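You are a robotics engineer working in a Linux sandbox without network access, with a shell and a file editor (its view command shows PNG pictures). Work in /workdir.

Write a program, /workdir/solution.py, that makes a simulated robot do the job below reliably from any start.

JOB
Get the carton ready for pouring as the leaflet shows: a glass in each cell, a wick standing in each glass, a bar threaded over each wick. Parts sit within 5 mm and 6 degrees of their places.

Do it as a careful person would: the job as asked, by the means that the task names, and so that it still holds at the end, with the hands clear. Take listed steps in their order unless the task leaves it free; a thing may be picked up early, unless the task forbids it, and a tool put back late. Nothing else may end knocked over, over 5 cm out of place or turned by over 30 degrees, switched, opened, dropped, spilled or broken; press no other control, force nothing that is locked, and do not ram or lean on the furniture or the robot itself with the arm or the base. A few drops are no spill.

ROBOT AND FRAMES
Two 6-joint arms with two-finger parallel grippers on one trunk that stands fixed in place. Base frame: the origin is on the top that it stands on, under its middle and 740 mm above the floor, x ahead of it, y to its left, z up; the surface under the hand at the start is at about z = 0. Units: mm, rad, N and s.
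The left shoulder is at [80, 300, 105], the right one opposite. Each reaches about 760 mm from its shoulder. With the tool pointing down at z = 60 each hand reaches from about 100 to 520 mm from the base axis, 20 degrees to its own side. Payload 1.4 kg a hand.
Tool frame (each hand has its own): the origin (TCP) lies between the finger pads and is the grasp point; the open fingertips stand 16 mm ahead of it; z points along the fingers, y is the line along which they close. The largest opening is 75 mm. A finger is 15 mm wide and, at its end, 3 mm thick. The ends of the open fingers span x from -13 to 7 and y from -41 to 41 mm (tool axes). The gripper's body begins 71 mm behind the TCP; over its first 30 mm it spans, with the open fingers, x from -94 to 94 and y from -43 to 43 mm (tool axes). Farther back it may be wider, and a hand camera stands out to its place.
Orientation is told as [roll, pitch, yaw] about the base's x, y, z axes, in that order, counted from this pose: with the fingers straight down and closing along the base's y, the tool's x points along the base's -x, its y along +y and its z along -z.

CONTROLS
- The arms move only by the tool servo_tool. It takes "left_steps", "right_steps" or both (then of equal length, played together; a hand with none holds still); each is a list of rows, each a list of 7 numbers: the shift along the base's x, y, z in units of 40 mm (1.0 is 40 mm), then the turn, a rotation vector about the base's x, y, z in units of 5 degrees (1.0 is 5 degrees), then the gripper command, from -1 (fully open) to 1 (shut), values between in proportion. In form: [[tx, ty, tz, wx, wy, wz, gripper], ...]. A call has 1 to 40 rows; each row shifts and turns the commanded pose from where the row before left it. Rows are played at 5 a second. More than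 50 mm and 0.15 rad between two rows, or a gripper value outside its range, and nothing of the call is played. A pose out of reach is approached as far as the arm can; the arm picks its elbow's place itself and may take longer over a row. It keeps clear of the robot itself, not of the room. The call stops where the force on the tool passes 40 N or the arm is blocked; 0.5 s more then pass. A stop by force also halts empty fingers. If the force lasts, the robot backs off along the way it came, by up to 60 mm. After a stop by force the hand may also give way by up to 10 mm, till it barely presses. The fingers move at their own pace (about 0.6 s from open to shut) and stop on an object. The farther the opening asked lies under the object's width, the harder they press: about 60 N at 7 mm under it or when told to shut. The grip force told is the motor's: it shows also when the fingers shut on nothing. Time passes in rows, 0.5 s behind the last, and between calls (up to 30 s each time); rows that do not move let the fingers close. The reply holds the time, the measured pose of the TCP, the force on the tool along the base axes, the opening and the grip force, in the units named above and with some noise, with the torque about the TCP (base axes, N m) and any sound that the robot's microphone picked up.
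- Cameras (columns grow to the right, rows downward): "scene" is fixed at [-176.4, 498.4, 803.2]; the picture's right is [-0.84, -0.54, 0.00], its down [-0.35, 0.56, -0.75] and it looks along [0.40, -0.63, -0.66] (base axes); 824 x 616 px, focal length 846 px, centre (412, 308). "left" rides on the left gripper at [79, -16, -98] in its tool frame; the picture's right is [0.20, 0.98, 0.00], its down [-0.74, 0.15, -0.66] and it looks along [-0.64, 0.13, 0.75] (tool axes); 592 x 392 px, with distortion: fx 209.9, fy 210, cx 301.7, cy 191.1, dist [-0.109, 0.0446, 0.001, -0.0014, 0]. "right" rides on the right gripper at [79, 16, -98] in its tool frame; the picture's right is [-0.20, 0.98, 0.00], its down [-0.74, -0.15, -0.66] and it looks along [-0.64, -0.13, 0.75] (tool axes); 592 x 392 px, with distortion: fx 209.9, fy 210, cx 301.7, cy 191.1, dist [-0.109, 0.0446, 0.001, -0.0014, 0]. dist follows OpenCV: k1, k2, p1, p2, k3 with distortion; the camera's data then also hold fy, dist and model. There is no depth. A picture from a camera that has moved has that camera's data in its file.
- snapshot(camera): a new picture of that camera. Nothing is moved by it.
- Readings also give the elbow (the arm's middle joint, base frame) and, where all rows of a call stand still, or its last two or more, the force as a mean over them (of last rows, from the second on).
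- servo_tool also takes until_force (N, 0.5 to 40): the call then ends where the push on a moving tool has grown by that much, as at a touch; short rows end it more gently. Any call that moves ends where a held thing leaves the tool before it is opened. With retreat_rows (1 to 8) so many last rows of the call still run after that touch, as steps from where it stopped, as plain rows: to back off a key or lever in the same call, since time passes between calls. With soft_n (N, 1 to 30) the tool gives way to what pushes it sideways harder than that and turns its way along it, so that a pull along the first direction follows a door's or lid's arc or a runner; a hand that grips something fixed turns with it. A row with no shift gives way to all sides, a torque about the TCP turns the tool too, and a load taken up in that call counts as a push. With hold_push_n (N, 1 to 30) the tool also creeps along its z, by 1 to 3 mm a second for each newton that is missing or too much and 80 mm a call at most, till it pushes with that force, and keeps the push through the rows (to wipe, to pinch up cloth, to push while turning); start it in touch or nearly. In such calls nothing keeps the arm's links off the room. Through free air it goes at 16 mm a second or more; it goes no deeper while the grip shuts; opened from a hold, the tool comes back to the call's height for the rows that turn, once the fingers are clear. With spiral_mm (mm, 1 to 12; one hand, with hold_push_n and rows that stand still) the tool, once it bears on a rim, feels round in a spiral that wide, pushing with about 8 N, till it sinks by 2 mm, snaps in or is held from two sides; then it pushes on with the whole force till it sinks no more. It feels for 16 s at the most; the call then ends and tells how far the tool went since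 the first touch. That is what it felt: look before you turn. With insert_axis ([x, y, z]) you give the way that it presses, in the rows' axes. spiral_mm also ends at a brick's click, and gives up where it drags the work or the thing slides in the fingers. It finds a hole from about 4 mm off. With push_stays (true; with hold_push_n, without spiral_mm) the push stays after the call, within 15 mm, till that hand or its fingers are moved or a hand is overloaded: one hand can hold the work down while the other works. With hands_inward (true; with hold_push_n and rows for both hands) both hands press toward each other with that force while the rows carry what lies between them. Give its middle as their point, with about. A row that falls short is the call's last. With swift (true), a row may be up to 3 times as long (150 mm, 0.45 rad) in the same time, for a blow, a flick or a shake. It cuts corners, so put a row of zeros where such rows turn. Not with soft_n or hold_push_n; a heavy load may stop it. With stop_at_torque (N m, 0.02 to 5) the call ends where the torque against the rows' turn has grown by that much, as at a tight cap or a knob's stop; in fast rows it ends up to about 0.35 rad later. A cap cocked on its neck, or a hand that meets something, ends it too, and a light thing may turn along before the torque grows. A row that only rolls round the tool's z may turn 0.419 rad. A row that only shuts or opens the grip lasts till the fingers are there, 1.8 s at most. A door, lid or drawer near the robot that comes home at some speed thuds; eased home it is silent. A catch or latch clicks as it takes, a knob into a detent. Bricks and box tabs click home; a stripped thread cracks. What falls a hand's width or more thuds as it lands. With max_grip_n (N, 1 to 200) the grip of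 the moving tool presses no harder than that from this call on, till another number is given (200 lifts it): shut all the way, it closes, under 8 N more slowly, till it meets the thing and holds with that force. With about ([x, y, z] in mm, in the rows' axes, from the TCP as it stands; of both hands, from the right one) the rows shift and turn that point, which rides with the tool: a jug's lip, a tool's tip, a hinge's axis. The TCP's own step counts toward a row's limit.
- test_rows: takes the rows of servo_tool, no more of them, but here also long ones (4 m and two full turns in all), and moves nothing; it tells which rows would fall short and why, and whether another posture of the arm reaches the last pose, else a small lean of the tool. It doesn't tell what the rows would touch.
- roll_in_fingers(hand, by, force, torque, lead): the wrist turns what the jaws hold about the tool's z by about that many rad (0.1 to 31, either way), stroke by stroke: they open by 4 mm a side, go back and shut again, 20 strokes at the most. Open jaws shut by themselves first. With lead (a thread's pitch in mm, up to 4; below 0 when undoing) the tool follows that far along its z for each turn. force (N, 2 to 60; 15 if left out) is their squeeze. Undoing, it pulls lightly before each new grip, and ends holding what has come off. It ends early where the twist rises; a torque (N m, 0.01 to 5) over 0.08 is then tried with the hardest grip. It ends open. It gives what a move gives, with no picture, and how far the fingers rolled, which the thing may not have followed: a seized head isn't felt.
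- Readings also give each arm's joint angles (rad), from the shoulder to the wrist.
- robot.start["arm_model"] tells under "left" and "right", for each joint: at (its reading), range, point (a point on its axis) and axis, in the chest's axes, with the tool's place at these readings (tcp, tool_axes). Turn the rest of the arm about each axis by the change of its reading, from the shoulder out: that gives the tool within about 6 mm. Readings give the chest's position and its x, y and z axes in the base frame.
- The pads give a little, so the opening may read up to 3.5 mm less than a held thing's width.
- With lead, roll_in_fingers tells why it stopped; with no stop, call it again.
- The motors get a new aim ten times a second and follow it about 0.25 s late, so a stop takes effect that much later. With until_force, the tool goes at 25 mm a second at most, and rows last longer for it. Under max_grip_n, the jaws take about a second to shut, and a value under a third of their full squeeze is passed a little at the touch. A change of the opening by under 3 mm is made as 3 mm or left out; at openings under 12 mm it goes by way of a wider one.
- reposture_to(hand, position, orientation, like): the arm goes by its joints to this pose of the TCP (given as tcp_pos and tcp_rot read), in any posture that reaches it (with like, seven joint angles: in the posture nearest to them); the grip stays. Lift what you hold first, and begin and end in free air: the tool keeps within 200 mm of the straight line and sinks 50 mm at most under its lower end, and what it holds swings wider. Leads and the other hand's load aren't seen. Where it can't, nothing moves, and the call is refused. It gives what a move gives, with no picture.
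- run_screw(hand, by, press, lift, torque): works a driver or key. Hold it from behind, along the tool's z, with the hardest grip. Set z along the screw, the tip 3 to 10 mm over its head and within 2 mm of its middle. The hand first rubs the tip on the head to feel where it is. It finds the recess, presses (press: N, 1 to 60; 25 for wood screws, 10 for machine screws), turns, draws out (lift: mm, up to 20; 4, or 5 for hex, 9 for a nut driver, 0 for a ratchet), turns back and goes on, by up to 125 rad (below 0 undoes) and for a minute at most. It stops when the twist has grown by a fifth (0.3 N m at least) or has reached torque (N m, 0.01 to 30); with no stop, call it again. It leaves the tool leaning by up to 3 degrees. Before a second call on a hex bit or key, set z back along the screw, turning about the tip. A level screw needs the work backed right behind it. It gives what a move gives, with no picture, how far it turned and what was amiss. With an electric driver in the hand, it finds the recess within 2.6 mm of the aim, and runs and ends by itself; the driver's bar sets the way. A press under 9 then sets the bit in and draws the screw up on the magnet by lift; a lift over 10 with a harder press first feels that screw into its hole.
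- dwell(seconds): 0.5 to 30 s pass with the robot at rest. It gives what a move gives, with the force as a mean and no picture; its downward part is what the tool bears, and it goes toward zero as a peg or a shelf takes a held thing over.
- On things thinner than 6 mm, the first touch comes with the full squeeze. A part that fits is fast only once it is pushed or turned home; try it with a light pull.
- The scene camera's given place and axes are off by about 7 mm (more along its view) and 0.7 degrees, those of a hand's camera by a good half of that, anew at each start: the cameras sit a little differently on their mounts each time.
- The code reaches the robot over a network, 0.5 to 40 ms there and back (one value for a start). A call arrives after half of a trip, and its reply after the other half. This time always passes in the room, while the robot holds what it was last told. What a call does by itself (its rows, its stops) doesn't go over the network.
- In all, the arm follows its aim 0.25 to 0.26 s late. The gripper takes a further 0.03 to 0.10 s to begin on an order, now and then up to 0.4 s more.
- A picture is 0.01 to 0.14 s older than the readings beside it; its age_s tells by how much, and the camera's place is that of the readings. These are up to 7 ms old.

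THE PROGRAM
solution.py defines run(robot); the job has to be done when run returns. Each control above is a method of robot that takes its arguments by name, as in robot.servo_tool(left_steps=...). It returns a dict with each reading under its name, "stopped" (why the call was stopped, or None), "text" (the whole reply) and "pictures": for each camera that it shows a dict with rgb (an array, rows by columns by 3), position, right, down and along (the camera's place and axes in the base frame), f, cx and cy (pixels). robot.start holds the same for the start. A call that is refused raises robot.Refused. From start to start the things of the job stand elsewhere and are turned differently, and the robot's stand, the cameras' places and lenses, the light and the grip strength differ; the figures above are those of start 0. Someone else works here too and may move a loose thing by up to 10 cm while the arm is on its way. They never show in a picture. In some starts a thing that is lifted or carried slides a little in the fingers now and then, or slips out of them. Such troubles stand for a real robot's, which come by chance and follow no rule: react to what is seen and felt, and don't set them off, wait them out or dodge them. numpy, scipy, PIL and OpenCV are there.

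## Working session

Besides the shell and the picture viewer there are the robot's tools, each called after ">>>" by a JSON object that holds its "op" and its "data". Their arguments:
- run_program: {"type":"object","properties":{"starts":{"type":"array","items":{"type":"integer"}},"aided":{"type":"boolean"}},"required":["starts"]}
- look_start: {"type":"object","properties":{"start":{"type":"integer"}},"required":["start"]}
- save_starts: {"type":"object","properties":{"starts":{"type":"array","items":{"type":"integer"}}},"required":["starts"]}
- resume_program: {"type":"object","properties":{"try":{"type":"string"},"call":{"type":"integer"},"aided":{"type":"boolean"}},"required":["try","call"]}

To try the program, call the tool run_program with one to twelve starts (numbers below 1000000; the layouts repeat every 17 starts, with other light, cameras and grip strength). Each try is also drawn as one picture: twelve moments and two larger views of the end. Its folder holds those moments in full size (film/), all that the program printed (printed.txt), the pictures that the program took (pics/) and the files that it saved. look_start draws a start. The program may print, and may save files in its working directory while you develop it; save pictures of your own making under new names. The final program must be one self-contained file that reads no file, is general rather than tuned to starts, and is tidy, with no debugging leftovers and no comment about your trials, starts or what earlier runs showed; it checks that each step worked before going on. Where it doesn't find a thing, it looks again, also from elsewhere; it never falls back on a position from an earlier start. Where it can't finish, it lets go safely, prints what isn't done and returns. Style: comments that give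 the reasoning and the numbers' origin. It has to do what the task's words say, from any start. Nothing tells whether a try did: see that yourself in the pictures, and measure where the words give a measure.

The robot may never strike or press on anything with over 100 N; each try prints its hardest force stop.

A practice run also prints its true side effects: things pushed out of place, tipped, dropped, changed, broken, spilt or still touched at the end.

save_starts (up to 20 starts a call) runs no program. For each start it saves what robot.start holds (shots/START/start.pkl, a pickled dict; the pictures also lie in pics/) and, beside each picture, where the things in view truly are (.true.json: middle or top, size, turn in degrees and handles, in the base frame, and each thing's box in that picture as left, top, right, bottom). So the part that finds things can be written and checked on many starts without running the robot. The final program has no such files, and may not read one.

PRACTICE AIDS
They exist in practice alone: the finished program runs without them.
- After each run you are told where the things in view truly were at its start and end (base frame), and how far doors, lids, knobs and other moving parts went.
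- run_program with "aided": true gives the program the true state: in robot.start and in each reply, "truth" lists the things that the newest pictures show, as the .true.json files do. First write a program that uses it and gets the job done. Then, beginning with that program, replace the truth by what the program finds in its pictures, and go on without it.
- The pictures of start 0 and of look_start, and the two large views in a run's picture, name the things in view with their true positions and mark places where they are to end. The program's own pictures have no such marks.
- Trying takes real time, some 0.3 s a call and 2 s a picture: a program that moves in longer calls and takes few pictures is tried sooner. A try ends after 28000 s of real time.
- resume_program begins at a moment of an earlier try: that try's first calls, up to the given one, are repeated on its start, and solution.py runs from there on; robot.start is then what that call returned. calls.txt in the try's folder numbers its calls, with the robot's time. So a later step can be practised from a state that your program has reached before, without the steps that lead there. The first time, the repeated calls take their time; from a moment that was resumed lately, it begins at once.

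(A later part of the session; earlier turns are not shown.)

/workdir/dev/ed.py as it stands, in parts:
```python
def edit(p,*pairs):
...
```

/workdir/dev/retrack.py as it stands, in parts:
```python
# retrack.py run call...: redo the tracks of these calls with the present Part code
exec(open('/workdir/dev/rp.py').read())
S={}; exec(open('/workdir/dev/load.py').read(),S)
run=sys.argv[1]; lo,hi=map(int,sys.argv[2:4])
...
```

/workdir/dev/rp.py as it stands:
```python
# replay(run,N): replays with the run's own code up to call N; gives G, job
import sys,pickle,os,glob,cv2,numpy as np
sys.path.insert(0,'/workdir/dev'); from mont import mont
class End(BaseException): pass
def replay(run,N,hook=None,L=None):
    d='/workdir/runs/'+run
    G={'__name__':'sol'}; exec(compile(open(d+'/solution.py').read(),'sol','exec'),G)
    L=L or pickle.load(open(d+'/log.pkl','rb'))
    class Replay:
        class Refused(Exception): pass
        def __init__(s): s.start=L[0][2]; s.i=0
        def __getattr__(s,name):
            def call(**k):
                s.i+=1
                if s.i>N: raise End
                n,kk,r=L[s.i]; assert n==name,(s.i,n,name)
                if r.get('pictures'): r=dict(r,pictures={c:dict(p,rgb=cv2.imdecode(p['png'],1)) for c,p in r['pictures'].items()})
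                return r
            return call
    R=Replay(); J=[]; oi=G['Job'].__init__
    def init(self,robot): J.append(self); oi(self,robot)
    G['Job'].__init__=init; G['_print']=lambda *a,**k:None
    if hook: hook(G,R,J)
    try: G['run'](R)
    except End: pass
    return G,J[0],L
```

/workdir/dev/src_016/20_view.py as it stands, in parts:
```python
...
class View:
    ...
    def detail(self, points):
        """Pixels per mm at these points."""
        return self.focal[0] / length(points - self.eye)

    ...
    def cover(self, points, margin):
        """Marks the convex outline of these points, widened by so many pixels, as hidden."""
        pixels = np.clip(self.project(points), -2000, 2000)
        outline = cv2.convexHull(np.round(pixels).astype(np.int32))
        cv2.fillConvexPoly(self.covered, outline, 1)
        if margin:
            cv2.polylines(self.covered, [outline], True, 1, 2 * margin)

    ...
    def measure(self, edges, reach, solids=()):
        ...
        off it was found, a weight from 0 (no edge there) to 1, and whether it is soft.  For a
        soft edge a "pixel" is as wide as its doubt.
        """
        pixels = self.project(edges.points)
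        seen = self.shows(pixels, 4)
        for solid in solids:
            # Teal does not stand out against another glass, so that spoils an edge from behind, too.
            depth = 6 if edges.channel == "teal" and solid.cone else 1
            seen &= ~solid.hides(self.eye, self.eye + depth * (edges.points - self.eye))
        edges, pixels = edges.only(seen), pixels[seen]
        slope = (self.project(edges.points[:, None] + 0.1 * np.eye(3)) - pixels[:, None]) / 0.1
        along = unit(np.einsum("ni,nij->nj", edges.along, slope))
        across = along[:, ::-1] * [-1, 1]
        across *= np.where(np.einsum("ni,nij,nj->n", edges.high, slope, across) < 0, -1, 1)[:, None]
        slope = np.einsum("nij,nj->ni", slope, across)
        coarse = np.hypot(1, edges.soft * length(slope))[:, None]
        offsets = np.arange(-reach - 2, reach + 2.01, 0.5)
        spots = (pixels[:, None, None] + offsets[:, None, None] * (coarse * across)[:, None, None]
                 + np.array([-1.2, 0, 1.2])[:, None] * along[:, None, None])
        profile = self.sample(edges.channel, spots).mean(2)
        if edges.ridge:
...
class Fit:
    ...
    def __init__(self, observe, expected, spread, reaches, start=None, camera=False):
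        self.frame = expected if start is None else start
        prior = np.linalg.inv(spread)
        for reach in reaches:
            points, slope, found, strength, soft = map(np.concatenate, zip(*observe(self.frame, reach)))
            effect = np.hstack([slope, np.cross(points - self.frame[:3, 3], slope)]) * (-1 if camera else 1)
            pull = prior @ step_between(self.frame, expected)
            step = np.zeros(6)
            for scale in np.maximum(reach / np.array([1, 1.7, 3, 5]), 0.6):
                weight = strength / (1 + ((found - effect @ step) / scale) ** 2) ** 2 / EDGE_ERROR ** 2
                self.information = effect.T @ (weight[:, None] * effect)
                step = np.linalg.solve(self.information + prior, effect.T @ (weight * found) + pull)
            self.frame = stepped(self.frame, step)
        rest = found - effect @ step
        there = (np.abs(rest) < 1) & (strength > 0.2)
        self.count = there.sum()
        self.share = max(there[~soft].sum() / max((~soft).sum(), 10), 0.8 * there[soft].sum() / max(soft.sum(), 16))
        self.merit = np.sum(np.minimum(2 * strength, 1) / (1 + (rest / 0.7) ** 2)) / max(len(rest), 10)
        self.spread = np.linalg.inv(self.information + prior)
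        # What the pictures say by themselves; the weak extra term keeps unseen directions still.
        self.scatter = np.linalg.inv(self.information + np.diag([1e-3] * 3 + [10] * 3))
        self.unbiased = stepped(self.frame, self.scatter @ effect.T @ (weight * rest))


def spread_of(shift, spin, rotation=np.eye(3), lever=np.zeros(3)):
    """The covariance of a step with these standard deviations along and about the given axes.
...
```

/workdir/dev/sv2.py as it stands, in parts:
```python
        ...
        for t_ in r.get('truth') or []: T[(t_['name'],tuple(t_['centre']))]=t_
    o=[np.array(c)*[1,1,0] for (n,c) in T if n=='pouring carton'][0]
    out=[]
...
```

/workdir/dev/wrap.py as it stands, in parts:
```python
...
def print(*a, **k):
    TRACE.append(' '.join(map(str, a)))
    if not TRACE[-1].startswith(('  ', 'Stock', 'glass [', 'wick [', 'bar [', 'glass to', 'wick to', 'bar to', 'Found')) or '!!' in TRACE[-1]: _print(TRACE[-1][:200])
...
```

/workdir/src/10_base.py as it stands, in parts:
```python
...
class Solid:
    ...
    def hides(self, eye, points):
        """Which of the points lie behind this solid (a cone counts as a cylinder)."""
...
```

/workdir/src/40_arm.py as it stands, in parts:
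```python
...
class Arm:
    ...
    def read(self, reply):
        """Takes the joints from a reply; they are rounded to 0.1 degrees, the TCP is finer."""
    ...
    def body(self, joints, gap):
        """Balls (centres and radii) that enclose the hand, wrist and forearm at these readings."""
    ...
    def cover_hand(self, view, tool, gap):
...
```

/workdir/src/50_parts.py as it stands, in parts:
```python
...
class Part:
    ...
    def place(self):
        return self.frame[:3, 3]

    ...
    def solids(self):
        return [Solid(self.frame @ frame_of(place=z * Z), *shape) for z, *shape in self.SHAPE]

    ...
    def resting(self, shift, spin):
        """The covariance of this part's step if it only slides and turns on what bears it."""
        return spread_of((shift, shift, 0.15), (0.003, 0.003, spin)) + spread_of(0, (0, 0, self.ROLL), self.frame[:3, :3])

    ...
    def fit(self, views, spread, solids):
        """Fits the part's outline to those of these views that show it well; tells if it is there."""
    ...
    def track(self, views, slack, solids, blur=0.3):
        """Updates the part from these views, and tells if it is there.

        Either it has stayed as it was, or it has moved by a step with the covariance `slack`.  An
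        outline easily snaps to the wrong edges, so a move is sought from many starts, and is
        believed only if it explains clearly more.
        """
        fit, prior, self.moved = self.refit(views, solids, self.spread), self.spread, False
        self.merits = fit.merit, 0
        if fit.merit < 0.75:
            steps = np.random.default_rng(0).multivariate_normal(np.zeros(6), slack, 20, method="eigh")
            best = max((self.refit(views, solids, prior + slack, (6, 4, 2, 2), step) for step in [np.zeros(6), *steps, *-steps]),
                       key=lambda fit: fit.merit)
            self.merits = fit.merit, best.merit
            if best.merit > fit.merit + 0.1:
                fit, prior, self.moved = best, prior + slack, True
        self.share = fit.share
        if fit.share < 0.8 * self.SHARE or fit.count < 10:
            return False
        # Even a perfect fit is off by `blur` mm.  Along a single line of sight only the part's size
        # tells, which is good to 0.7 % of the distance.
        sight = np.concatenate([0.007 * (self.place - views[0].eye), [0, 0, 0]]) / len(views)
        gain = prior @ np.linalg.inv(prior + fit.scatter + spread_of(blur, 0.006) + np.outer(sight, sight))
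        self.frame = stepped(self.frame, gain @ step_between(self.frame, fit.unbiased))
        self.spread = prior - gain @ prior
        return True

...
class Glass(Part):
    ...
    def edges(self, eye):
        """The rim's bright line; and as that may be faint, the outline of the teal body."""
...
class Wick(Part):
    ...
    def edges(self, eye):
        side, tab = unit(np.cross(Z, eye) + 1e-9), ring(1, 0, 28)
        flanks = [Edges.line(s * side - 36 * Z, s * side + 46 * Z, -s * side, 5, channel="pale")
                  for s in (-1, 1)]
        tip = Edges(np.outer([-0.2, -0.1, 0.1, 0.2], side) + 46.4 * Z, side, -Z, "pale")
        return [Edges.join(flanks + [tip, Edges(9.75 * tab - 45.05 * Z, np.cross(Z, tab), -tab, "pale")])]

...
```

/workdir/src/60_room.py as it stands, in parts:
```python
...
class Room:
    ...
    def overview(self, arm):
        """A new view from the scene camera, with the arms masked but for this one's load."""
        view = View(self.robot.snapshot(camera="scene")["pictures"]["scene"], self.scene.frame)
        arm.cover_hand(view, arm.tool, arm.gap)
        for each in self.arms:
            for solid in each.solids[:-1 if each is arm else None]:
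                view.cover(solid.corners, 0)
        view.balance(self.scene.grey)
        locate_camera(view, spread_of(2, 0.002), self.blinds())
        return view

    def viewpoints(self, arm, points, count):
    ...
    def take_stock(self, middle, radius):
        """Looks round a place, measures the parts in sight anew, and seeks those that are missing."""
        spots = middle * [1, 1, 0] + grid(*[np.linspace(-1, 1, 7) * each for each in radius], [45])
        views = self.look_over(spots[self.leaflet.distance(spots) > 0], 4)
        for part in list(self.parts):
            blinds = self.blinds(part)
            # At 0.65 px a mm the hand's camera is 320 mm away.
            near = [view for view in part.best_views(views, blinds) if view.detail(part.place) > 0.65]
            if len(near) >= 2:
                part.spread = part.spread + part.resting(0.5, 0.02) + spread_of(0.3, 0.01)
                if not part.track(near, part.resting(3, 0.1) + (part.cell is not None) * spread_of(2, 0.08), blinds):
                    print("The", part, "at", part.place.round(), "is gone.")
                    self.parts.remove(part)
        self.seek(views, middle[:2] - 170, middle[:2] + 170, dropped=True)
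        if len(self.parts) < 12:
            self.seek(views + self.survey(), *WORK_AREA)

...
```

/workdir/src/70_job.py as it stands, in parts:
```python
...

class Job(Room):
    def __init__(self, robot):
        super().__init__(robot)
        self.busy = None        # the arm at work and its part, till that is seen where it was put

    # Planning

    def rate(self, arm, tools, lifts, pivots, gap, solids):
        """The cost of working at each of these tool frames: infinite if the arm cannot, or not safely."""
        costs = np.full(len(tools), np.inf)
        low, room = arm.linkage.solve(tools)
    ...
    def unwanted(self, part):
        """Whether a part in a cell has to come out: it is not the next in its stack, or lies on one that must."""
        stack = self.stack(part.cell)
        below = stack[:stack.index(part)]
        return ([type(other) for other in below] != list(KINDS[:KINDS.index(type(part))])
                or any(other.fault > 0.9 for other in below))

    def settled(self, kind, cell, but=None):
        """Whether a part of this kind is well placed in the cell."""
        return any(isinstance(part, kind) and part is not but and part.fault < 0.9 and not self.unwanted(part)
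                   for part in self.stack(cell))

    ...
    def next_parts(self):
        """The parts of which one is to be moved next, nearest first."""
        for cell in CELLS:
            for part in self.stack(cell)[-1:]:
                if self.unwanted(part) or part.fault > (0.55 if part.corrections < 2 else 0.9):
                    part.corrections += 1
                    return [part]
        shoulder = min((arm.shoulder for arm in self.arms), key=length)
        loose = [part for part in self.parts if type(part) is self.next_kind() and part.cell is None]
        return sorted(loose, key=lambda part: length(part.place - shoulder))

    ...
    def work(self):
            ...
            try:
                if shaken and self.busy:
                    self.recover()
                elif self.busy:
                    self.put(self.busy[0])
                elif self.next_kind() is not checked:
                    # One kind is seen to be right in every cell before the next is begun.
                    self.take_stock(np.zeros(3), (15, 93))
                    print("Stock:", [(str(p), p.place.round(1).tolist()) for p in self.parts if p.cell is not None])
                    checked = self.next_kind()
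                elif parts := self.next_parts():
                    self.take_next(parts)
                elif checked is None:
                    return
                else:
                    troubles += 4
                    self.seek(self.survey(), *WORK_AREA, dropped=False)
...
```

```bash
cd /workdir && cp -r src dev/src_017 && python3 - <<'E'
exec(open('dev/ed.py').read())
edit('src/20_view.py',
 ('''        self.merit = np.sum(np.minimum(2 * strength, 1) / (1 + (rest / 0.7) ** 2)) / max(len(rest), 10)
''','''        self.size = max(len(rest), 10)
        self.merit = np.sum(np.minimum(2 * strength, 1) / (1 + (rest / 0.7) ** 2)) / self.size
'''),
 ('''            seen &= ~solid.hides(self.eye, self.eye + depth * (edges.points - self.eye))
''','''            seen &= ~solid.hides(self.eye, self.eye + depth * (edges.points - self.eye))
            if edges.channel == "pale" and np.isfinite(solid.wall):
                # The glints on a glass's rim are as pale as a wick, so 3 mm over the rim are left out.
                seen &= ~solid.hides(self.eye - 3 * Z, edges.points - 3 * Z)
'''))
edit('src/60_room.py',
 ('''        for each in self.arms:
            for solid in each.solids[:-1 if each is arm else None]:
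                view.cover(solid.corners, 0)
''','''        for each in self.arms:
            for solid in each.solids[:3 if each is arm else None]:
                view.cover(solid.corners, 0)
        for centre, radius in zip(*arm.body(arm.joints, arm.gap)):
            if radius:
                view.cover(centre[None], int(radius * view.detail(centre)))
'''))
edit('src/50_parts.py',
 ('''            self.merits = fit.merit, best.merit
''','''            self.merits = fit.merit, best.merit; self.sizes = fit.size, best.size; self.fits = fit, best
'''))
E
cat > dev/mv.py <<'E'
# mv.py runs...: redo all tracks with the present code (and masks); store the candidates for a move
exec(open('/workdir/dev/rp.py').read())
import copy
S={}; exec(open('/workdir/dev/load.py').read(),S)
for run in sys.argv[1:]:
    OUT=[]
    def hook(G,R,J):
        ot=G['Part'].track; oo=G['Room'].overview
        def overview(self,arm):
            v=oo(self,arm); w=S['View'].__new__(S['View']); w.__dict__.update(v.__dict__); w.covered=0*v.covered
            arm.cover_hand(w,arm.tool,arm.gap)
            for each in self.arms:
                for solid in each.solids[:3 if each is arm else None]:
                    w.cover(S['Solid'](solid.frame,solid.size,solid.cone).corners,0)
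            for c,r in zip(*arm.body(arm.joints,arm.gap)):
                if r: w.cover(c[None],int(r*w.detail(c)))
            v.new=w; return v
        G['Room'].overview=overview
        def conv(v):
            if hasattr(v,'new'): return v.new
            w=S['View'].__new__(S['View']); w.__dict__.update(v.__dict__); return w
        def track(self,views,slack,solids,*a):
            p=S[type(self).__name__](self.frame.copy()); p.spread=self.spread.copy(); p.fits=None
            ok=p.track([conv(v) for v in views],slack,solids,*a)
            before=self.frame.copy(); ok0=ot(self,views,slack,solids,*a)
            RB=G['ROBOT']; T=[t for t in RB.truth or [] if t['name']==G['NAMES'][str(self)]]
            C=[t for t in (RB.truth or [])+(RB.start.get('truth') or []) if t['name']=='pouring carton']; true=None
            if T and C:
                P=np.array([t['centre'] for t in T])-np.array(C[0]['centre'])*[1,1,0]; true=P[np.argmin(np.linalg.norm(P-self.place,axis=1))]
            OUT.append(dict(run=run,n=R.i,kind=str(self),held=any(x.held is self for x in J[0].arms),nv=len(views),before=before,true=true,old=(ok0,self.moved,self.frame.copy(),self.merits),new=(ok,p.moved,p.frame.copy(),p.merits,p.share),
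               fits=p.fits and [(f.merit,f.size,f.share,f.count,f.frame) for f in p.fits]))
            return ok0
        G['Part'].track=track
    replay(run,10**6,hook)
    pickle.dump(OUT,open('/workdir/runs/'+run+'/mv.pkl','wb')); print(run,len(OUT),flush=True)
E
export OMP_NUM_THREADS=1
(python3 dev/mv.py 017_start52 017_start38 017_start44 016_start28 016_start31 016_start20 > /tmp/mv1.txt 2>&1 &) ; (python3 dev/mv.py 016_start42 017_start45 017_start47 017_start50 016_start33 > /tmp/mv2.txt 2>&1 &) ; sleep 500; cat /tmp/mv1.txt /tmp/mv2.txt
```

```text
017_start52 196
017_start38 175
016_start42 203
017_start45 190
```

```bash
sleep 570; cat /tmp/mv1.txt /tmp/mv2.txt
```

```text
017_start52 196
017_start38 175
017_start44 184
016_start28 220
016_start42 203
017_start45 190
017_start47 216
017_start50 204
```

```bash
sleep 200; cat /tmp/mv1.txt /tmp/mv2.txt; pgrep -fa mv.py
```

```text
017_start52 196
017_start38 175
017_start44 184
016_start28 220
016_start31 231
016_start42 203
017_start45 190
017_start47 216
017_start50 204
016_start33 202
```

```bash
cd /workdir && cat > dev/mv2.py <<'E'
import sys,pickle,glob,numpy as np
np.set_printoptions(precision=1,suppress=True,linewidth=200)
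O=[o for f in sorted(glob.glob('/workdir/runs/01[6-9]*/mv.pkl')) for o in pickle.load(open(f,'rb'))]
L=np.linalg.norm; E={}
for o in O:
    if o['true'] is None: continue
    e=lambda f:L(f[:3,3]-o['true'])
    lying=abs(o['before'][2,2])<.8
    if not lying: E.setdefault((o['kind'],o['held']),[]).append((e(o['old'][2]),e(o['new'][2])))
    f=o['fits']
    if o['old'][1] or o['new'][1] or not o['new'][0] or not o['old'][0] or (f and f[1][0]>f[0][0]+0.07):
        print(o['run'][4:],o['n'],o['kind']+'L'*int(lying),'H' if o['held'] else '-','old',int(o['old'][0]),int(o['old'][1]),'new',int(o['new'][0]),int(o['new'][1]),
          'stay %.2f/%d e%.1f best %.2f/%d e%.1f gain %.1f'%(f[0][0],f[0][1],e(f[0][4]),f[1][0],f[1][1],e(f[1][4]),(f[1][0]-f[0][0])*min(f[0][1],f[1][1])) if f else '', 'z %.0f'%o['before'][2,3])
for k,v in sorted(E.items()): print(k,len(v),np.percentile(v,[50,90,99],axis=0).T.round(2).tolist())
E
python3 dev/mv2.py
```

```text
start28 139 glass - old 1 0 new 1 0 stay 0.69/56 e0.4 best 0.77/56 e0.6 gain 4.6 z 46
start28 142 glassL - old 1 1 new 1 0 stay 0.51/42 e2.1 best 0.56/41 e3.5 gain 1.9 z 21
start28 148 glassL - old 0 0 new 1 0 stay 0.47/42 e2.5 best 0.52/41 e3.7 gain 1.8 z 22
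start28 161 glassL - old 1 1 new 1 0 stay 0.65/42 e2.6 best 0.69/41 e3.8 gain 1.7 z 22
start28 166 glassL - old 1 1 new 1 1 stay 0.66/42 e4.7 best 0.79/42 e6.8 gain 5.5 z 22
start28 171 glassL H old 1 1 new 1 0  z 35
start28 174 glassL H old 1 1 new 1 0  z 54
start28 180 glassL H old 1 1 new 1 1 stay 0.54/10 e9.7 best 0.85/10 e10.2 gain 3.0 z 64
start28 182 glassL H old 1 1 new 1 1 stay 0.52/10 e8.6 best 0.80/10 e10.3 gain 2.7 z 64
start28 189 glassL H old 1 0 new 1 1 stay 0.70/14 e9.8 best 0.86/13 e12.2 gain 2.0 z 59
start28 193 glassL H old 1 1 new 1 1 stay 0.65/21 e8.4 best 0.92/15 e10.0 gain 4.0 z 44
start28 198 glassL H old 1 1 new 1 0  z 44
start28 205 glassL H old 1 1 new 1 0  z 39
start28 207 glassL H old 1 1 new 1 0  z 39
start28 217 glassL - old 1 1 new 1 1 stay 0.50/23 e13.6 best 0.69/21 e13.7 gain 3.9 z 41
start28 220 glassL - old 1 1 new 1 1 stay 0.16/42 e13.0 best 0.70/42 e8.7 gain 22.6 z 41
start28 232 glassL H old 1 1 new 1 1 stay 0.75/21 e6.7 best 0.86/22 e2.8 gain 2.4 z 64
start28 235 glassL H old 1 1 new 1 0 stay 0.71/29 e1.4 best 0.78/32 e2.5 gain 2.2 z 60
start28 246 glassL H old 1 0 new 1 1 stay 0.73/31 e3.1 best 0.87/31 e2.3 gain 4.5 z 37
start28 249 glassL H old 1 1 new 1 1 stay 0.66/31 e3.3 best 0.89/31 e2.4 gain 7.1 z 33
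start28 263 glassL - old 1 1 new 1 1 stay 0.47/37 e1.1 best 0.67/36 e1.3 gain 7.2 z 34
start28 266 glassL - old 1 1 new 1 1 stay 0.44/42 e1.4 best 0.62/42 e1.4 gain 7.3 z 34
start28 283 glassL - old 1 1 new 1 1 stay 0.23/68 e0.4 best 0.41/63 e3.0 gain 11.3 z 34
start28 291 glass H old 1 1 new 1 1 stay 0.60/71 e2.8 best 0.78/74 e1.2 gain 12.4 z 65
start28 559 wick - old 1 1 new 1 1 stay 0.75/18 e0.4 best 0.86/18 e2.5 gain 2.0 z 69
start28 702 wick - old 1 1 new 1 1 stay 0.26/73 e4.9 best 0.69/68 e0.7 gain 29.3 z 70
start31 161 glass H old 1 0 new 1 0 stay 0.73/19 e1.1 best 0.81/19 e1.0 gain 1.5 z 84
start31 175 glass H old 0 0 new 0 0 stay 0.00/10 e1.6 best 0.00/10 e1.6 gain 0.0 z 47
start31 175 glass H old 0 0 new 0 0 stay 0.00/10 e1.6 best 0.00/10 e1.6 gain 0.0 z 47
start31 178 glass H old 0 0 new 0 0 stay 0.00/10 e1.6 best 0.00/10 e1.6 gain 0.0 z 47
start31 178 glass H old 0 0 new 0 0 stay 0.00/10 e1.6 best 0.00/10 e1.6 gain 0.0 z 47
start31 180 glass H old 0 0 new 0 0 stay 0.00/10 e1.6 best 0.00/10 e1.6 gain 0.0 z 47
start31 180 glass H old 0 0 new 0 0 stay 0.00/10 e1.6 best 0.00/10 e1.6 gain 0.0 z 47
start31 188 glass H old 0 0 new 0 0 stay 0.00/10 e1.2 best 0.00/10 e1.2 gain 0.0 z 58
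start31 188 glass H old 0 0 new 0 0 stay 0.00/10 e1.2 best 0.00/10 e1.2 gain 0.0 z 58
start31 190 glass H old 0 0 new 0 0 stay 0.00/10 e1.3 best 0.00/10 e1.3 gain 0.0 z 57
start31 190 glass H old 0 0 new 0 0 stay 0.00/10 e1.3 best 0.00/10 e1.3 gain 0.0 z 57
start31 194 glass H old 0 1 new 0 1 stay 0.00/10 e1.3 best 0.22/14 e4.8 gain 2.2 z 70
start31 194 glass H old 0 1 new 0 1 stay 0.00/10 e1.3 best 0.43/10 e4.2 gain 4.3 z 70
start31 196 glass H old 0 1 new 0 1 stay 0.00/10 e1.3 best 0.23/13 e4.4 gain 2.3 z 70
start31 196 glass H old 0 1 new 0 1 stay 0.00/10 e1.3 best 0.51/10 e3.7 gain 5.1 z 70
start31 207 glass H old 1 0 new 1 0 stay 0.73/22 e0.7 best 0.81/22 e1.3 gain 1.8 z 93
start31 210 glass H old 1 1 new 1 1 stay 0.68/19 e3.3 best 0.82/19 e2.3 gain 2.7 z 65
start31 237 glass - old 1 1 new 1 1 stay 0.57/33 e2.7 best 0.67/31 e1.0 gain 3.3 z 43
start31 253 glass H old 1 1 new 1 1 stay 0.08/42 e5.6 best 0.69/50 e3.3 gain 25.7 z 91
start31 517 bar H old 1 1 new 1 1 stay 0.47/123 e1.6 best 0.72/118 e0.8 gain 28.9 z 133
start31 542 wick - old 1 1 new 1 1 stay 0.60/18 e0.5 best 0.77/18 e1.8 gain 3.0 z 69
start31 685 wick - old 1 1 new 1 1 stay 0.74/16 e0.5 best 0.91/18 e0.3 gain 2.7 z 69
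start31 695 glass - old 1 0 new 1 0 stay 0.70/70 e0.6 best 0.77/66 e1.2 gain 4.8 z 46
start33 38 glassL - old 1 0 new 1 1 stay 0.47/42 e1.8 best 0.59/41 e1.3 gain 4.7 z 21
start33 40 glassL - old 1 1 new 1 1 stay 0.46/42 e1.9 best 0.60/39 e2.2 gain 5.5 z 21
start33 55 glassL - old 1 0 new 1 0 stay 0.48/42 e2.3 best 0.57/41 e2.3 gain 3.5 z 22
start33 60 glassL - old 1 1 new 1 1 stay 0.48/42 e2.1 best 0.58/41 e2.0 gain 4.4 z 21
start33 76 glassL - old 1 0 new 1 0 stay 0.54/90 e2.0 best 0.62/89 e1.8 gain 7.4 z 22
start33 83 glassL - old 1 1 new 1 1 stay 0.39/90 e2.1 best 0.62/90 e3.1 gain 20.5 z 22
start33 136 glassL - old 1 1 new 1 1 stay 0.29/69 e2.1 best 0.49/69 e4.5 gain 13.8 z 35
start33 464 wick H old 1 0 new 1 0 stay 0.72/16 e0.7 best 0.80/16 e1.1 gain 1.2 z 72
start33 666 glass - old 1 0 new 1 0 stay 0.64/54 e0.5 best 0.72/46 e2.3 gain 3.6 z 46
start42 152 glass - old 0 0 new 0 0 stay 0.00/90 e77.9 best 0.05/90 e72.4 gain 4.5 z 43
start42 181 glass H old 1 1 new 1 1 stay 0.69/23 e2.3 best 0.85/25 e0.9 gain 3.8 z 88
start42 201 glass H old 0 1 new 0 1 stay 0.40/10 e1.3 best 0.53/10 e1.9 gain 1.3 z 46
start42 201 glass H old 0 1 new 0 1 stay 0.40/10 e1.3 best 0.55/10 e2.3 gain 1.5 z 46
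start42 204 glass H old 0 1 new 0 1 stay 0.42/10 e1.4 best 0.53/10 e2.1 gain 1.1 z 46
start42 204 glass H old 0 1 new 0 1 stay 0.42/10 e1.4 best 0.55/10 e2.4 gain 1.3 z 46
start42 206 glass H old 0 1 new 0 1 stay 0.40/10 e1.5 best 0.54/10 e2.1 gain 1.3 z 46
start42 206 glass H old 0 1 new 0 1 stay 0.40/10 e1.5 best 0.55/10 e2.3 gain 1.4 z 46
start42 214 glass H old 0 1 new 0 1 stay 0.09/10 e2.2 best 0.46/10 e6.8 gain 3.6 z 60
start42 214 glass H old 1 1 new 0 1 stay 0.09/10 e2.2 best 0.61/10 e5.9 gain 5.2 z 60
start42 226 glass H old 1 1 new 1 1 stay 0.10/62 e19.1 best 0.32/45 e8.1 gain 9.8 z 104
start42 228 glass H old 1 1 new 1 1 stay 0.33/45 e7.8 best 0.65/37 e5.1 gain 11.6 z 100
start42 235 glass H old 1 1 new 1 1 stay 0.60/22 e5.3 best 0.78/25 e1.5 gain 3.9 z 82
start42 247 glass H old 1 1 new 1 1 stay 0.72/25 e1.0 best 0.86/25 e2.2 gain 3.6 z 67
start42 272 glass H old 1 1 new 1 1 stay 0.74/24 e3.8 best 0.97/22 e5.0 gain 5.0 z 41
start42 293 glass - old 1 1 new 1 1 stay 0.44/31 e2.2 best 0.68/30 e1.3 gain 7.3 z 43
start42 529 wick - old 1 1 new 1 1 stay 0.64/18 e0.2 best 0.76/18 e2.8 gain 2.2 z 69
start42 651 wick - old 1 1 new 1 1 stay 0.38/98 e1.7 best 0.65/98 e1.7 gain 26.9 z 70
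start44 51 glass H old 1 0 new 1 0 stay 0.69/63 e0.7 best 0.77/64 e1.4 gain 4.5 z 91
start44 210 glass - old 1 1 new 1 1 stay 0.70/56 e0.3 best 0.80/56 e0.4 gain 6.0 z 46
start44 570 glass - old 1 0 new 1 0 stay 0.50/112 e0.5 best 0.58/97 e1.0 gain 7.4 z 46
start45 100 glass - old 1 0 new 1 0 stay 0.68/57 e0.2 best 0.76/57 e0.6 gain 4.2 z 46
start45 141 glassL - old 1 1 new 1 1 stay 0.51/42 e2.4 best 0.62/42 e2.7 gain 4.8 z 21
start45 152 glassL H old 1 1 new 1 1 stay 0.54/44 e2.1 best 0.72/54 e7.9 gain 8.2 z 36
start45 181 glassL - old 1 1 new 1 1 stay 0.38/42 e2.8 best 0.56/39 e3.5 gain 6.9 z 34
start45 185 glassL - old 1 1 new 1 1 stay 0.12/69 e4.4 best 0.59/69 e1.0 gain 32.6 z 34
start47 68 glassL - old 1 0 new 1 0 stay 0.66/69 e2.1 best 0.75/69 e2.1 gain 6.5 z 22
start47 70 glassL - old 1 0 new 1 0 stay 0.61/69 e2.1 best 0.70/69 e2.1 gain 5.9 z 22
start47 74 glassL - old 1 0 new 1 0 stay 0.46/68 e2.4 best 0.56/69 e3.6 gain 6.8 z 22
start47 140 glass - old 1 0 new 1 0 stay 0.72/69 e0.4 best 0.80/69 e0.7 gain 5.3 z 46
start47 144 glass - old 0 0 new 0 0 stay 0.00/69 e101.9 best 0.00/69 e101.9 gain 0.0 z 43
start47 161 glassL - old 1 1 new 1 1 stay 0.42/90 e1.0 best 0.54/90 e1.3 gain 10.4 z 35
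start47 192 glassL - old 1 1 new 1 1 stay 0.44/41 e0.6 best 0.58/42 e0.8 gain 5.8 z 35
start47 203 glassL H old 1 1 new 1 0 stay 0.63/39 e1.6 best 0.72/41 e0.9 gain 3.5 z 54
start47 232 glass - old 1 1 new 1 1 stay 0.51/34 e1.1 best 0.63/28 e0.5 gain 3.5 z 43
start47 236 glass - old 1 1 new 1 1 stay 0.32/69 e0.5 best 0.64/69 e0.7 gain 22.4 z 43
start50 38 glassL - old 1 1 new 1 1 stay 0.48/42 e2.4 best 0.59/42 e2.9 gain 4.7 z 22
start50 42 glassL - old 1 0 new 1 0 stay 0.63/42 e2.7 best 0.71/41 e4.3 gain 3.3 z 21
start50 72 glassL - old 1 1 new 1 1 stay 0.53/41 e2.0 best 0.66/42 e0.4 gain 5.3 z 34
start50 75 glassL - old 1 1 new 1 1 stay 0.09/69 e0.6 best 0.57/68 e0.7 gain 33.1 z 34
start50 86 glassL H old 1 1 new 1 1 stay 0.36/47 e1.1 best 0.48/52 e2.5 gain 5.4 z 52
start50 194 glass H old 1 1 new 1 0 stay 0.66/63 e2.0 best 0.70/62 e0.8 gain 2.7 z 60
start50 578 bar H old 1 1 new 1 1 stay 0.43/105 e2.8 best 0.74/110 e0.4 gain 32.5 z 132
start52 49 glass H old 1 1 new 1 1 stay 0.02/48 e14.9 best 0.67/69 e1.8 gain 31.2 z 92
start52 89 glass H old 1 1 new 1 1 stay 0.08/47 e4.1 best 0.64/44 e3.2 gain 24.8 z 62
start52 368 wick H old 1 1 new 1 1 stay 0.64/25 e0.8 best 0.82/24 e3.5 gain 4.5 z 70
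start52 371 wick H old 1 1 new 1 1 stay 0.59/24 e3.4 best 0.82/22 e5.5 gain 5.0 z 72
start52 388 wick H old 1 0 new 1 0 stay 0.75/23 e6.3 best 0.83/23 e7.1 gain 1.9 z 71
start52 391 wick H old 1 1 new 1 1 stay 0.72/20 e5.9 best 0.83/21 e7.1 gain 2.3 z 70
start52 393 wick H old 1 0 new 1 1 stay 0.73/22 e7.3 best 0.84/14 e19.0 gain 1.6 z 70
start52 396 wick H old 1 0 new 1 1 stay 0.73/22 e7.2 best 0.87/22 e1.5 gain 2.9 z 71
start52 402 wick - old 1 1 new 1 1 stay 0.69/32 e10.6 best 0.89/32 e5.7 gain 6.5 z 69
start52 408 wick - old 1 1 new 1 1 stay 0.31/28 e2.7 best 0.94/26 e1.9 gain 16.4 z 68
start52 544 bar H old 1 1 new 1 1 stay 0.49/104 e4.1 best 0.79/106 e0.7 gain 31.0 z 130
start52 570 wick - old 1 1 new 1 1 stay 0.58/18 e1.0 best 0.92/18 e0.5 gain 6.2 z 69
start52 624 wick - old 1 0 new 1 0 stay 0.55/60 e1.1 best 0.63/56 e6.0 gain 4.5 z 69
('bar', False) 206 [[0.22, 0.61, 0.88], [0.22, 0.61, 0.88]]
('bar', True) 350 [[0.65, 1.08, 1.49], [0.62, 0.97, 1.22]]
('glass', False) 295 [[0.42, 0.77, 1.34], [0.42, 0.77, 1.34]]
('glass', True) 419 [[0.87, 1.87, 4.66], [0.81, 1.77, 3.18]]
('wick', False) 305 [[0.32, 0.79, 2.35], [0.32, 0.78, 2.35]]
('wick', True) 326 [[0.61, 1.02, 6.89], [0.6, 0.98, 6.14]]
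```

```bash
cd /workdir && python3 - <<'E'
exec(open('dev/ed.py').read())
edit('src/50_parts.py',
 ('''            self.merits = fit.merit, best.merit; self.sizes = fit.size, best.size; self.fits = fit, best
            if best.merit > fit.merit + 0.1:
''','''            self.merits = fit.merit, best.merit; self.sizes = fit.size, best.size; self.fits = fit, best
            # By chance, as on a glint, up to 7 more points are found; a true slide gains over 20.
            if best.merit - fit.merit > max(0.1, 8 / min(fit.size, best.size)):
'''))
edit('src/60_room.py',
 ('part.spread = part.spread + part.resting(0.5, 0.02) + spread_of(0.3, 0.01)',
  'part.spread = part.spread + part.resting(2, 0.06) + spread_of(0.3, 0.01)'))
edit('src/70_job.py',
 ('other.fault > 0.9 for','other.fault > PASSABLE for'),
 ('part.fault < 0.9 and','part.fault < PASSABLE and'),
 ('(0.55 if part.corrections < 2 else 0.9)','(GOOD if part.corrections < 2 else PASSABLE)'),
 ('''

class Job(Room):''','''
# Shares of the tolerance.  A resting part is measured to about 1 mm, a fifth of it, so one beyond
# PASSABLE may be out of place.  One beyond GOOD is set right too, while nothing lies on it.
GOOD, PASSABLE = 0.55, 0.8


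class Job(Room):'''),
 ('''[(str(p), p.place.round(1).tolist()) for p in self.parts if p.cell is not None]''','''[(str(p), p.place.round(1).tolist(), round(float(np.degrees(p.askew)), 1)) for p in self.parts if p.cell is not None]'''))
E
grep -n "Truly\|truly" -A14 runs/017_start52/printed.txt | head -40; cat runs/017_start52/printed.txt | head -30; dev/build.sh dev
```

```text
calls 626 pictures 316 clock 813.7 cpu 130
2071 solution.py
```

>>> {"op": "run_program", "data": {"starts": [51,53,56,57,58,60], "aided": true}}

```text
start 51: the program ran to its end; ended at 743 s after 538 calls; force stops 0; side effects: none; picture: runs/018_start51/film.png
truly, at the start (base frame, mm): petal glass middle [248.0, 32.0, 43.0], turned -2.0 degrees; long wick middle [225.0, -365.0, 59.0], turned -90.0 degrees; centring bar middle [225.0, -465.0, 28.0], turned -90.0 degrees; petal glass middle [156.0, 25.0, 43.0], turned 49.0 degrees; long wick middle [285.0, -365.0, 59.0], turned -90.0 degrees; centring bar middle [285.0, -465.0, 28.0], turned -90.0 degrees; petal glass middle [313.0, 172.0, 43.0], turned 80.0 degrees; long wick middle [345.0, -365.0, 59.0], turned -90.0 degrees; centring bar middle [345.0, -465.0, 28.0], turned -90.0 degrees; petal glass middle [410.0, -97.0, 43.0], turned -88.0 degrees; long wick middle [405.0, -365.0, 59.0], turned -90.0 degrees; centring bar middle [405.0, -465.0, 28.0], turned -90.0 degrees; pouring carton middle [315.0, -170.0, 30.0], turned -90.0 degrees; dark grey work board middle [315.0, -170.0, 14.0], turned -90.0 degrees; wicking leaflet middle [590.0, -198.0, 133.0], turned -90.0 degrees
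truly, at the end (base frame, mm): petal glass middle [316.0, -139.0, 46.0], turned 44.0 degrees; long wick middle [315.0, -264.0, 69.0], turned -71.0 degrees; centring bar middle [315.0, -263.0, 79.0], turned 0.0 degrees; petal glass middle [315.0, -264.0, 46.0], turned -45.0 degrees; long wick middle [315.0, -139.0, 69.0], turned -53.0 degrees; centring bar middle [315.0, -201.0, 79.0], turned 0.0 degrees; petal glass middle [315.0, -76.0, 46.0], turned 90.0 degrees; long wick middle [315.0, -77.0, 69.0], turned -39.0 degrees; centring bar middle [315.0, -139.0, 79.0], turned 0.0 degrees; petal glass middle [315.0, -201.0, 46.0], turned -45.0 degrees; long wick middle [316.0, -202.0, 69.0], turned -47.0 degrees; centring bar middle [315.0, -76.0, 79.0], turned 0.0 degrees; pouring carton middle [315.0, -170.0, 30.0], turned -90.0 degrees; dark grey work board middle [315.0, -170.0, 14.0], turned -90.0 degrees; wicking leaflet middle [590.0, -198.0, 133.0], turned -90.0 degrees
calls 539 pictures 268 clock 743.4 cpu 153

start 53: the program ran to its end; ended at 817 s after 579 calls; force stops 0; side effects: none; picture: runs/018_start53/film.png
truly, at the start (base frame, mm): petal glass middle [307.0, 159.0, 43.0], turned -54.0 degrees; long wick middle [275.0, -415.0, 59.0], turned -90.0 degrees; centring bar middle [275.0, -515.0, 28.0], turned -90.0 degrees; petal glass middle [263.0, -29.0, 43.0], turned -115.0 degrees; long wick middle [335.0, -415.0, 59.0], turned -90.0 degrees; centring bar middle [335.0, -515.0, 28.0], turned -90.0 degrees; petal glass middle [402.0, 127.0, 43.0], turned -130.0 degrees; long wick middle [395.0, -415.0, 59.0], turned -90.0 degrees; centring bar middle [395.0, -515.0, 28.0], turned -90.0 degrees; petal glass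 middle [463.0, -79.0, 43.0], turned 75.0 degrees; long wick middle [455.0, -415.0, 59.0], turned -90.0 degrees; centring bar middle [455.0, -515.0, 28.0], turned -90.0 degrees; pouring carton middle [365.0, -220.0, 30.0], turned -90.0 degrees; dark grey work board middle [365.0, -220.0, 14.0], turned -90.0 degrees
truly, at the end (base frame, mm): petal glass middle [364.0, -125.0, 46.0], turned 135.0 degrees; long wick middle [364.0, -188.0, 69.0], turned -46.0 degrees; centring bar middle [365.0, -313.0, 79.0], turned 0.0 degrees; petal glass middle [365.0, -313.0, 46.0], turned -180.0 degrees; long wick middle [365.0, -251.0, 69.0], turned -63.0 degrees; centring bar middle [365.0, -251.0, 79.0], turned 0.0 degrees; petal glass middle [364.0, -190.0, 46.0], turned -90.0 degrees; long wick middle [365.0, -313.0, 69.0], turned -72.0 degrees; centring bar middle [365.0, -189.0, 79.0], turned 0.0 degrees; petal glass middle [365.0, -251.0, 46.0], turned 45.0 degrees; long wick middle [365.0, -125.0, 69.0], turned -54.0 degrees; centring bar middle [365.0, -126.0, 79.0], turned 0.0 degrees; pouring carton middle [365.0, -220.0, 30.0], turned -90.0 degrees; dark grey work board middle [365.0, -220.0, 14.0], turned -90.0 degrees; wicking leaflet middle [635.0, -220.0, 133.0], turned -90.0 degrees
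calls 580 pictures 272 clock 817.0 cpu 152

start 56: the program ran to its end; ended at 735 s after 544 calls; force stops 0; side effects: none; picture: runs/018_start56/film.png
truly, at the start (base frame, mm): petal glass middle [279.0, -1.0, 43.0], turned -43.0 degrees; long wick middle [275.0, -365.0, 59.0], turned -90.0 degrees; centring bar middle [275.0, -465.0, 28.0], turned -90.0 degrees; petal glass middle [285.0, -127.0, 43.0], turned 138.0 degrees; long wick middle [335.0, -365.0, 59.0], turned -90.0 degrees; centring bar middle [335.0, -465.0, 28.0], turned -90.0 degrees; petal glass middle [407.0, 89.0, 43.0], turned -145.0 degrees; long wick middle [395.0, -365.0, 59.0], turned -90.0 degrees; centring bar middle [395.0, -465.0, 28.0], turned -90.0 degrees; petal glass middle [499.0, -13.0, 43.0], turned -91.0 degrees; long wick middle [455.0, -365.0, 59.0], turned -90.0 degrees; centring bar middle [455.0, -465.0, 28.0], turned -90.0 degrees; pouring carton middle [365.0, -170.0, 30.0], turned -90.0 degrees; dark grey work board middle [365.0, -170.0, 14.0], turned -90.0 degrees
truly, at the end (base frame, mm): petal glass middle [366.0, -201.0, 46.0], turned 45.0 degrees; long wick middle [366.0, -263.0, 69.0], turned -71.0 degrees; centring bar middle [365.0, -200.0, 79.0], turned 0.0 degrees; petal glass middle [365.0, -263.0, 46.0], turned 45.0 degrees; long wick middle [365.0, -201.0, 69.0], turned -66.0 degrees; centring bar middle [366.0, -263.0, 79.0], turned 0.0 degrees; petal glass middle [366.0, -77.0, 46.0], turned 45.0 degrees; long wick middle [365.0, -138.0, 69.0], turned -58.0 degrees; centring bar middle [365.0, -139.0, 79.0], turned 0.0 degrees; petal glass middle [366.0, -138.0, 46.0], turned -135.0 degrees; long wick middle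 [366.0, -77.0, 69.0], turned -43.0 degrees; centring bar middle [366.0, -77.0, 79.0], turned 0.0 degrees; pouring carton middle [365.0, -170.0, 30.0], turned -90.0 degrees; dark grey work board middle [365.0, -170.0, 14.0], turned -90.0 degrees; wicking leaflet middle [635.0, -170.0, 133.0], turned -90.0 degrees
calls 545 pictures 276 clock 734.6 cpu 119

start 57: the program ran to its end; ended at 714 s after 522 calls; force stops 0; side effects: none; picture: runs/018_start57/film.png
truly, at the start (base frame, mm): petal glass middle [222.0, 173.0, 43.0], turned 135.0 degrees; long wick middle [275.0, -365.0, 59.0], turned -90.0 degrees; centring bar middle [275.0, -465.0, 28.0], turned -90.0 degrees; petal glass middle [306.0, 14.0, 43.0], turned 128.0 degrees; long wick middle [335.0, -365.0, 59.0], turned -90.0 degrees; centring bar middle [335.0, -465.0, 28.0], turned -90.0 degrees; petal glass middle [483.0, 148.0, 43.0], turned -166.0 degrees; long wick middle [395.0, -365.0, 59.0], turned -90.0 degrees; centring bar middle [395.0, -465.0, 28.0], turned -90.0 degrees; petal glass middle [494.0, -210.0, 43.0], turned 99.0 degrees; long wick middle [455.0, -365.0, 59.0], turned -90.0 degrees; centring bar middle [455.0, -465.0, 28.0], turned -90.0 degrees; pouring carton middle [365.0, -170.0, 30.0], turned -90.0 degrees; dark grey work board middle [365.0, -170.0, 14.0], turned -90.0 degrees
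truly, at the end (base frame, mm): petal glass middle [365.0, -202.0, 46.0], turned 90.0 degrees; long wick middle [365.0, -262.0, 69.0], turned -71.0 degrees; centring bar middle [365.0, -201.0, 79.0], turned 0.0 degrees; petal glass middle [365.0, -77.0, 46.0], turned 91.0 degrees; long wick middle [364.0, -202.0, 69.0], turned -57.0 degrees; centring bar middle [366.0, -263.0, 79.0], turned 0.0 degrees; petal glass middle [365.0, -139.0, 46.0], turned 135.0 degrees; long wick middle [365.0, -139.0, 69.0], turned -52.0 degrees; centring bar middle [366.0, -139.0, 79.0], turned 0.0 degrees; petal glass middle [366.0, -262.0, 46.0], turned 91.0 degrees; long wick middle [365.0, -77.0, 69.0], turned -42.0 degrees; centring bar middle [366.0, -77.0, 79.0], turned 0.0 degrees; pouring carton middle [365.0, -170.0, 30.0], turned -90.0 degrees; dark grey work board middle [365.0, -170.0, 14.0], turned -90.0 degrees; wicking leaflet middle [635.0, -170.0, 133.0], turned -90.0 degrees
calls 523 pictures 270 clock 713.8 cpu 149

start 58: the program ran to its end; ended at 744 s after 536 calls; force stops 0; side effects: none; picture: runs/018_start58/film.png
truly, at the start (base frame, mm): petal glass middle [326.0, 209.0, 43.0], turned -61.0 degrees; long wick middle [275.0, -315.0, 59.0], turned -90.0 degrees; centring bar middle [275.0, -415.0, 28.0], turned -90.0 degrees; petal glass middle [286.0, 70.0, 43.0], turned 62.0 degrees; long wick middle [335.0, -315.0, 59.0], turned -90.0 degrees; centring bar middle [335.0, -415.0, 28.0], turned -90.0 degrees; petal glass middle [506.0, 190.0, 43.0], turned -15.0 degrees; long wick middle [395.0, -315.0, 59.0], turned -90.0 degrees; centring bar middle [395.0, -415.0, 28.0], turned -90.0 degrees; petal glass middle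 [440.0, -164.0, 43.0], turned 161.0 degrees; long wick middle [455.0, -315.0, 59.0], turned -90.0 degrees; centring bar middle [455.0, -415.0, 28.0], turned -90.0 degrees; pouring carton middle [365.0, -120.0, 30.0], turned -90.0 degrees; dark grey work board middle [365.0, -120.0, 14.0], turned -90.0 degrees; wicking leaflet middle [642.0, -101.0, 133.0], turned -90.0 degrees
truly, at the end (base frame, mm): petal glass middle [365.0, -27.0, 46.0], turned -134.0 degrees; long wick middle [365.0, -212.0, 69.0], turned -78.0 degrees; centring bar middle [365.0, -213.0, 79.0], turned 1.0 degrees; petal glass middle [365.0, -151.0, 46.0], turned 90.0 degrees; long wick middle [365.0, -151.0, 69.0], turned -63.0 degrees; centring bar middle [365.0, -152.0, 79.0], turned 0.0 degrees; petal glass middle [365.0, -89.0, 46.0], turned -90.0 degrees; long wick middle [365.0, -89.0, 69.0], turned -50.0 degrees; centring bar middle [365.0, -89.0, 79.0], turned 0.0 degrees; petal glass middle [365.0, -213.0, 46.0], turned -90.0 degrees; long wick middle [365.0, -27.0, 69.0], turned -38.0 degrees; centring bar middle [366.0, -27.0, 79.0], turned 1.0 degrees; pouring carton middle [365.0, -120.0, 30.0], turned -90.0 degrees; dark grey work board middle [365.0, -120.0, 14.0], turned -90.0 degrees
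calls 537 pictures 272 clock 744.4 cpu 146

start 60: the program ran to its end; ended at 723 s after 546 calls; force stops 0; side effects: none; picture: runs/018_start60/film.png
truly, at the start (base frame, mm): petal glass middle [331.0, 175.0, 43.0], turned -126.0 degrees; long wick middle [275.0, -265.0, 59.0], turned -90.0 degrees; centring bar middle [275.0, -365.0, 28.0], turned -90.0 degrees; petal glass middle [235.0, -149.0, 43.0], turned -85.0 degrees; long wick middle [335.0, -265.0, 59.0], turned -90.0 degrees; centring bar middle [335.0, -365.0, 28.0], turned -90.0 degrees; petal glass middle [403.0, 277.0, 43.0], turned -98.0 degrees; long wick middle [395.0, -265.0, 59.0], turned -90.0 degrees; centring bar middle [395.0, -365.0, 28.0], turned -90.0 degrees; petal glass middle [447.0, 125.0, 43.0], turned 172.0 degrees; long wick middle [455.0, -265.0, 59.0], turned -90.0 degrees; centring bar middle [455.0, -365.0, 28.0], turned -90.0 degrees; pouring carton middle [365.0, -70.0, 30.0], turned -90.0 degrees; dark grey work board middle [365.0, -70.0, 14.0], turned -90.0 degrees; wicking leaflet middle [635.0, -70.0, 133.0], turned -90.0 degrees
truly, at the end (base frame, mm): petal glass middle [365.0, 23.0, 46.0], turned 180.0 degrees; long wick middle [365.0, -162.0, 69.0], turned -76.0 degrees; centring bar middle [365.0, -163.0, 79.0], turned 0.0 degrees; petal glass middle [365.0, -162.0, 46.0], turned -45.0 degrees; long wick middle [364.0, -100.0, 69.0], turned -70.0 degrees; centring bar middle [364.0, -101.0, 79.0], turned 0.0 degrees; petal glass middle [363.0, -99.0, 46.0], turned -179.0 degrees; long wick middle [364.0, -39.0, 69.0], turned -54.0 degrees; centring bar middle [365.0, -39.0, 79.0], turned 0.0 degrees; petal glass middle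 [364.0, -38.0, 46.0], turned 88.0 degrees; long wick middle [365.0, 24.0, 69.0], turned -63.0 degrees; centring bar middle [365.0, 23.0, 79.0], turned 1.0 degrees; pouring carton middle [365.0, -70.0, 30.0], turned -90.0 degrees; dark grey work board middle [365.0, -70.0, 14.0], turned -90.0 degrees
Trouble: the glass is not where it should be
calls 547 pictures 284 clock 723.4 cpu 123
```

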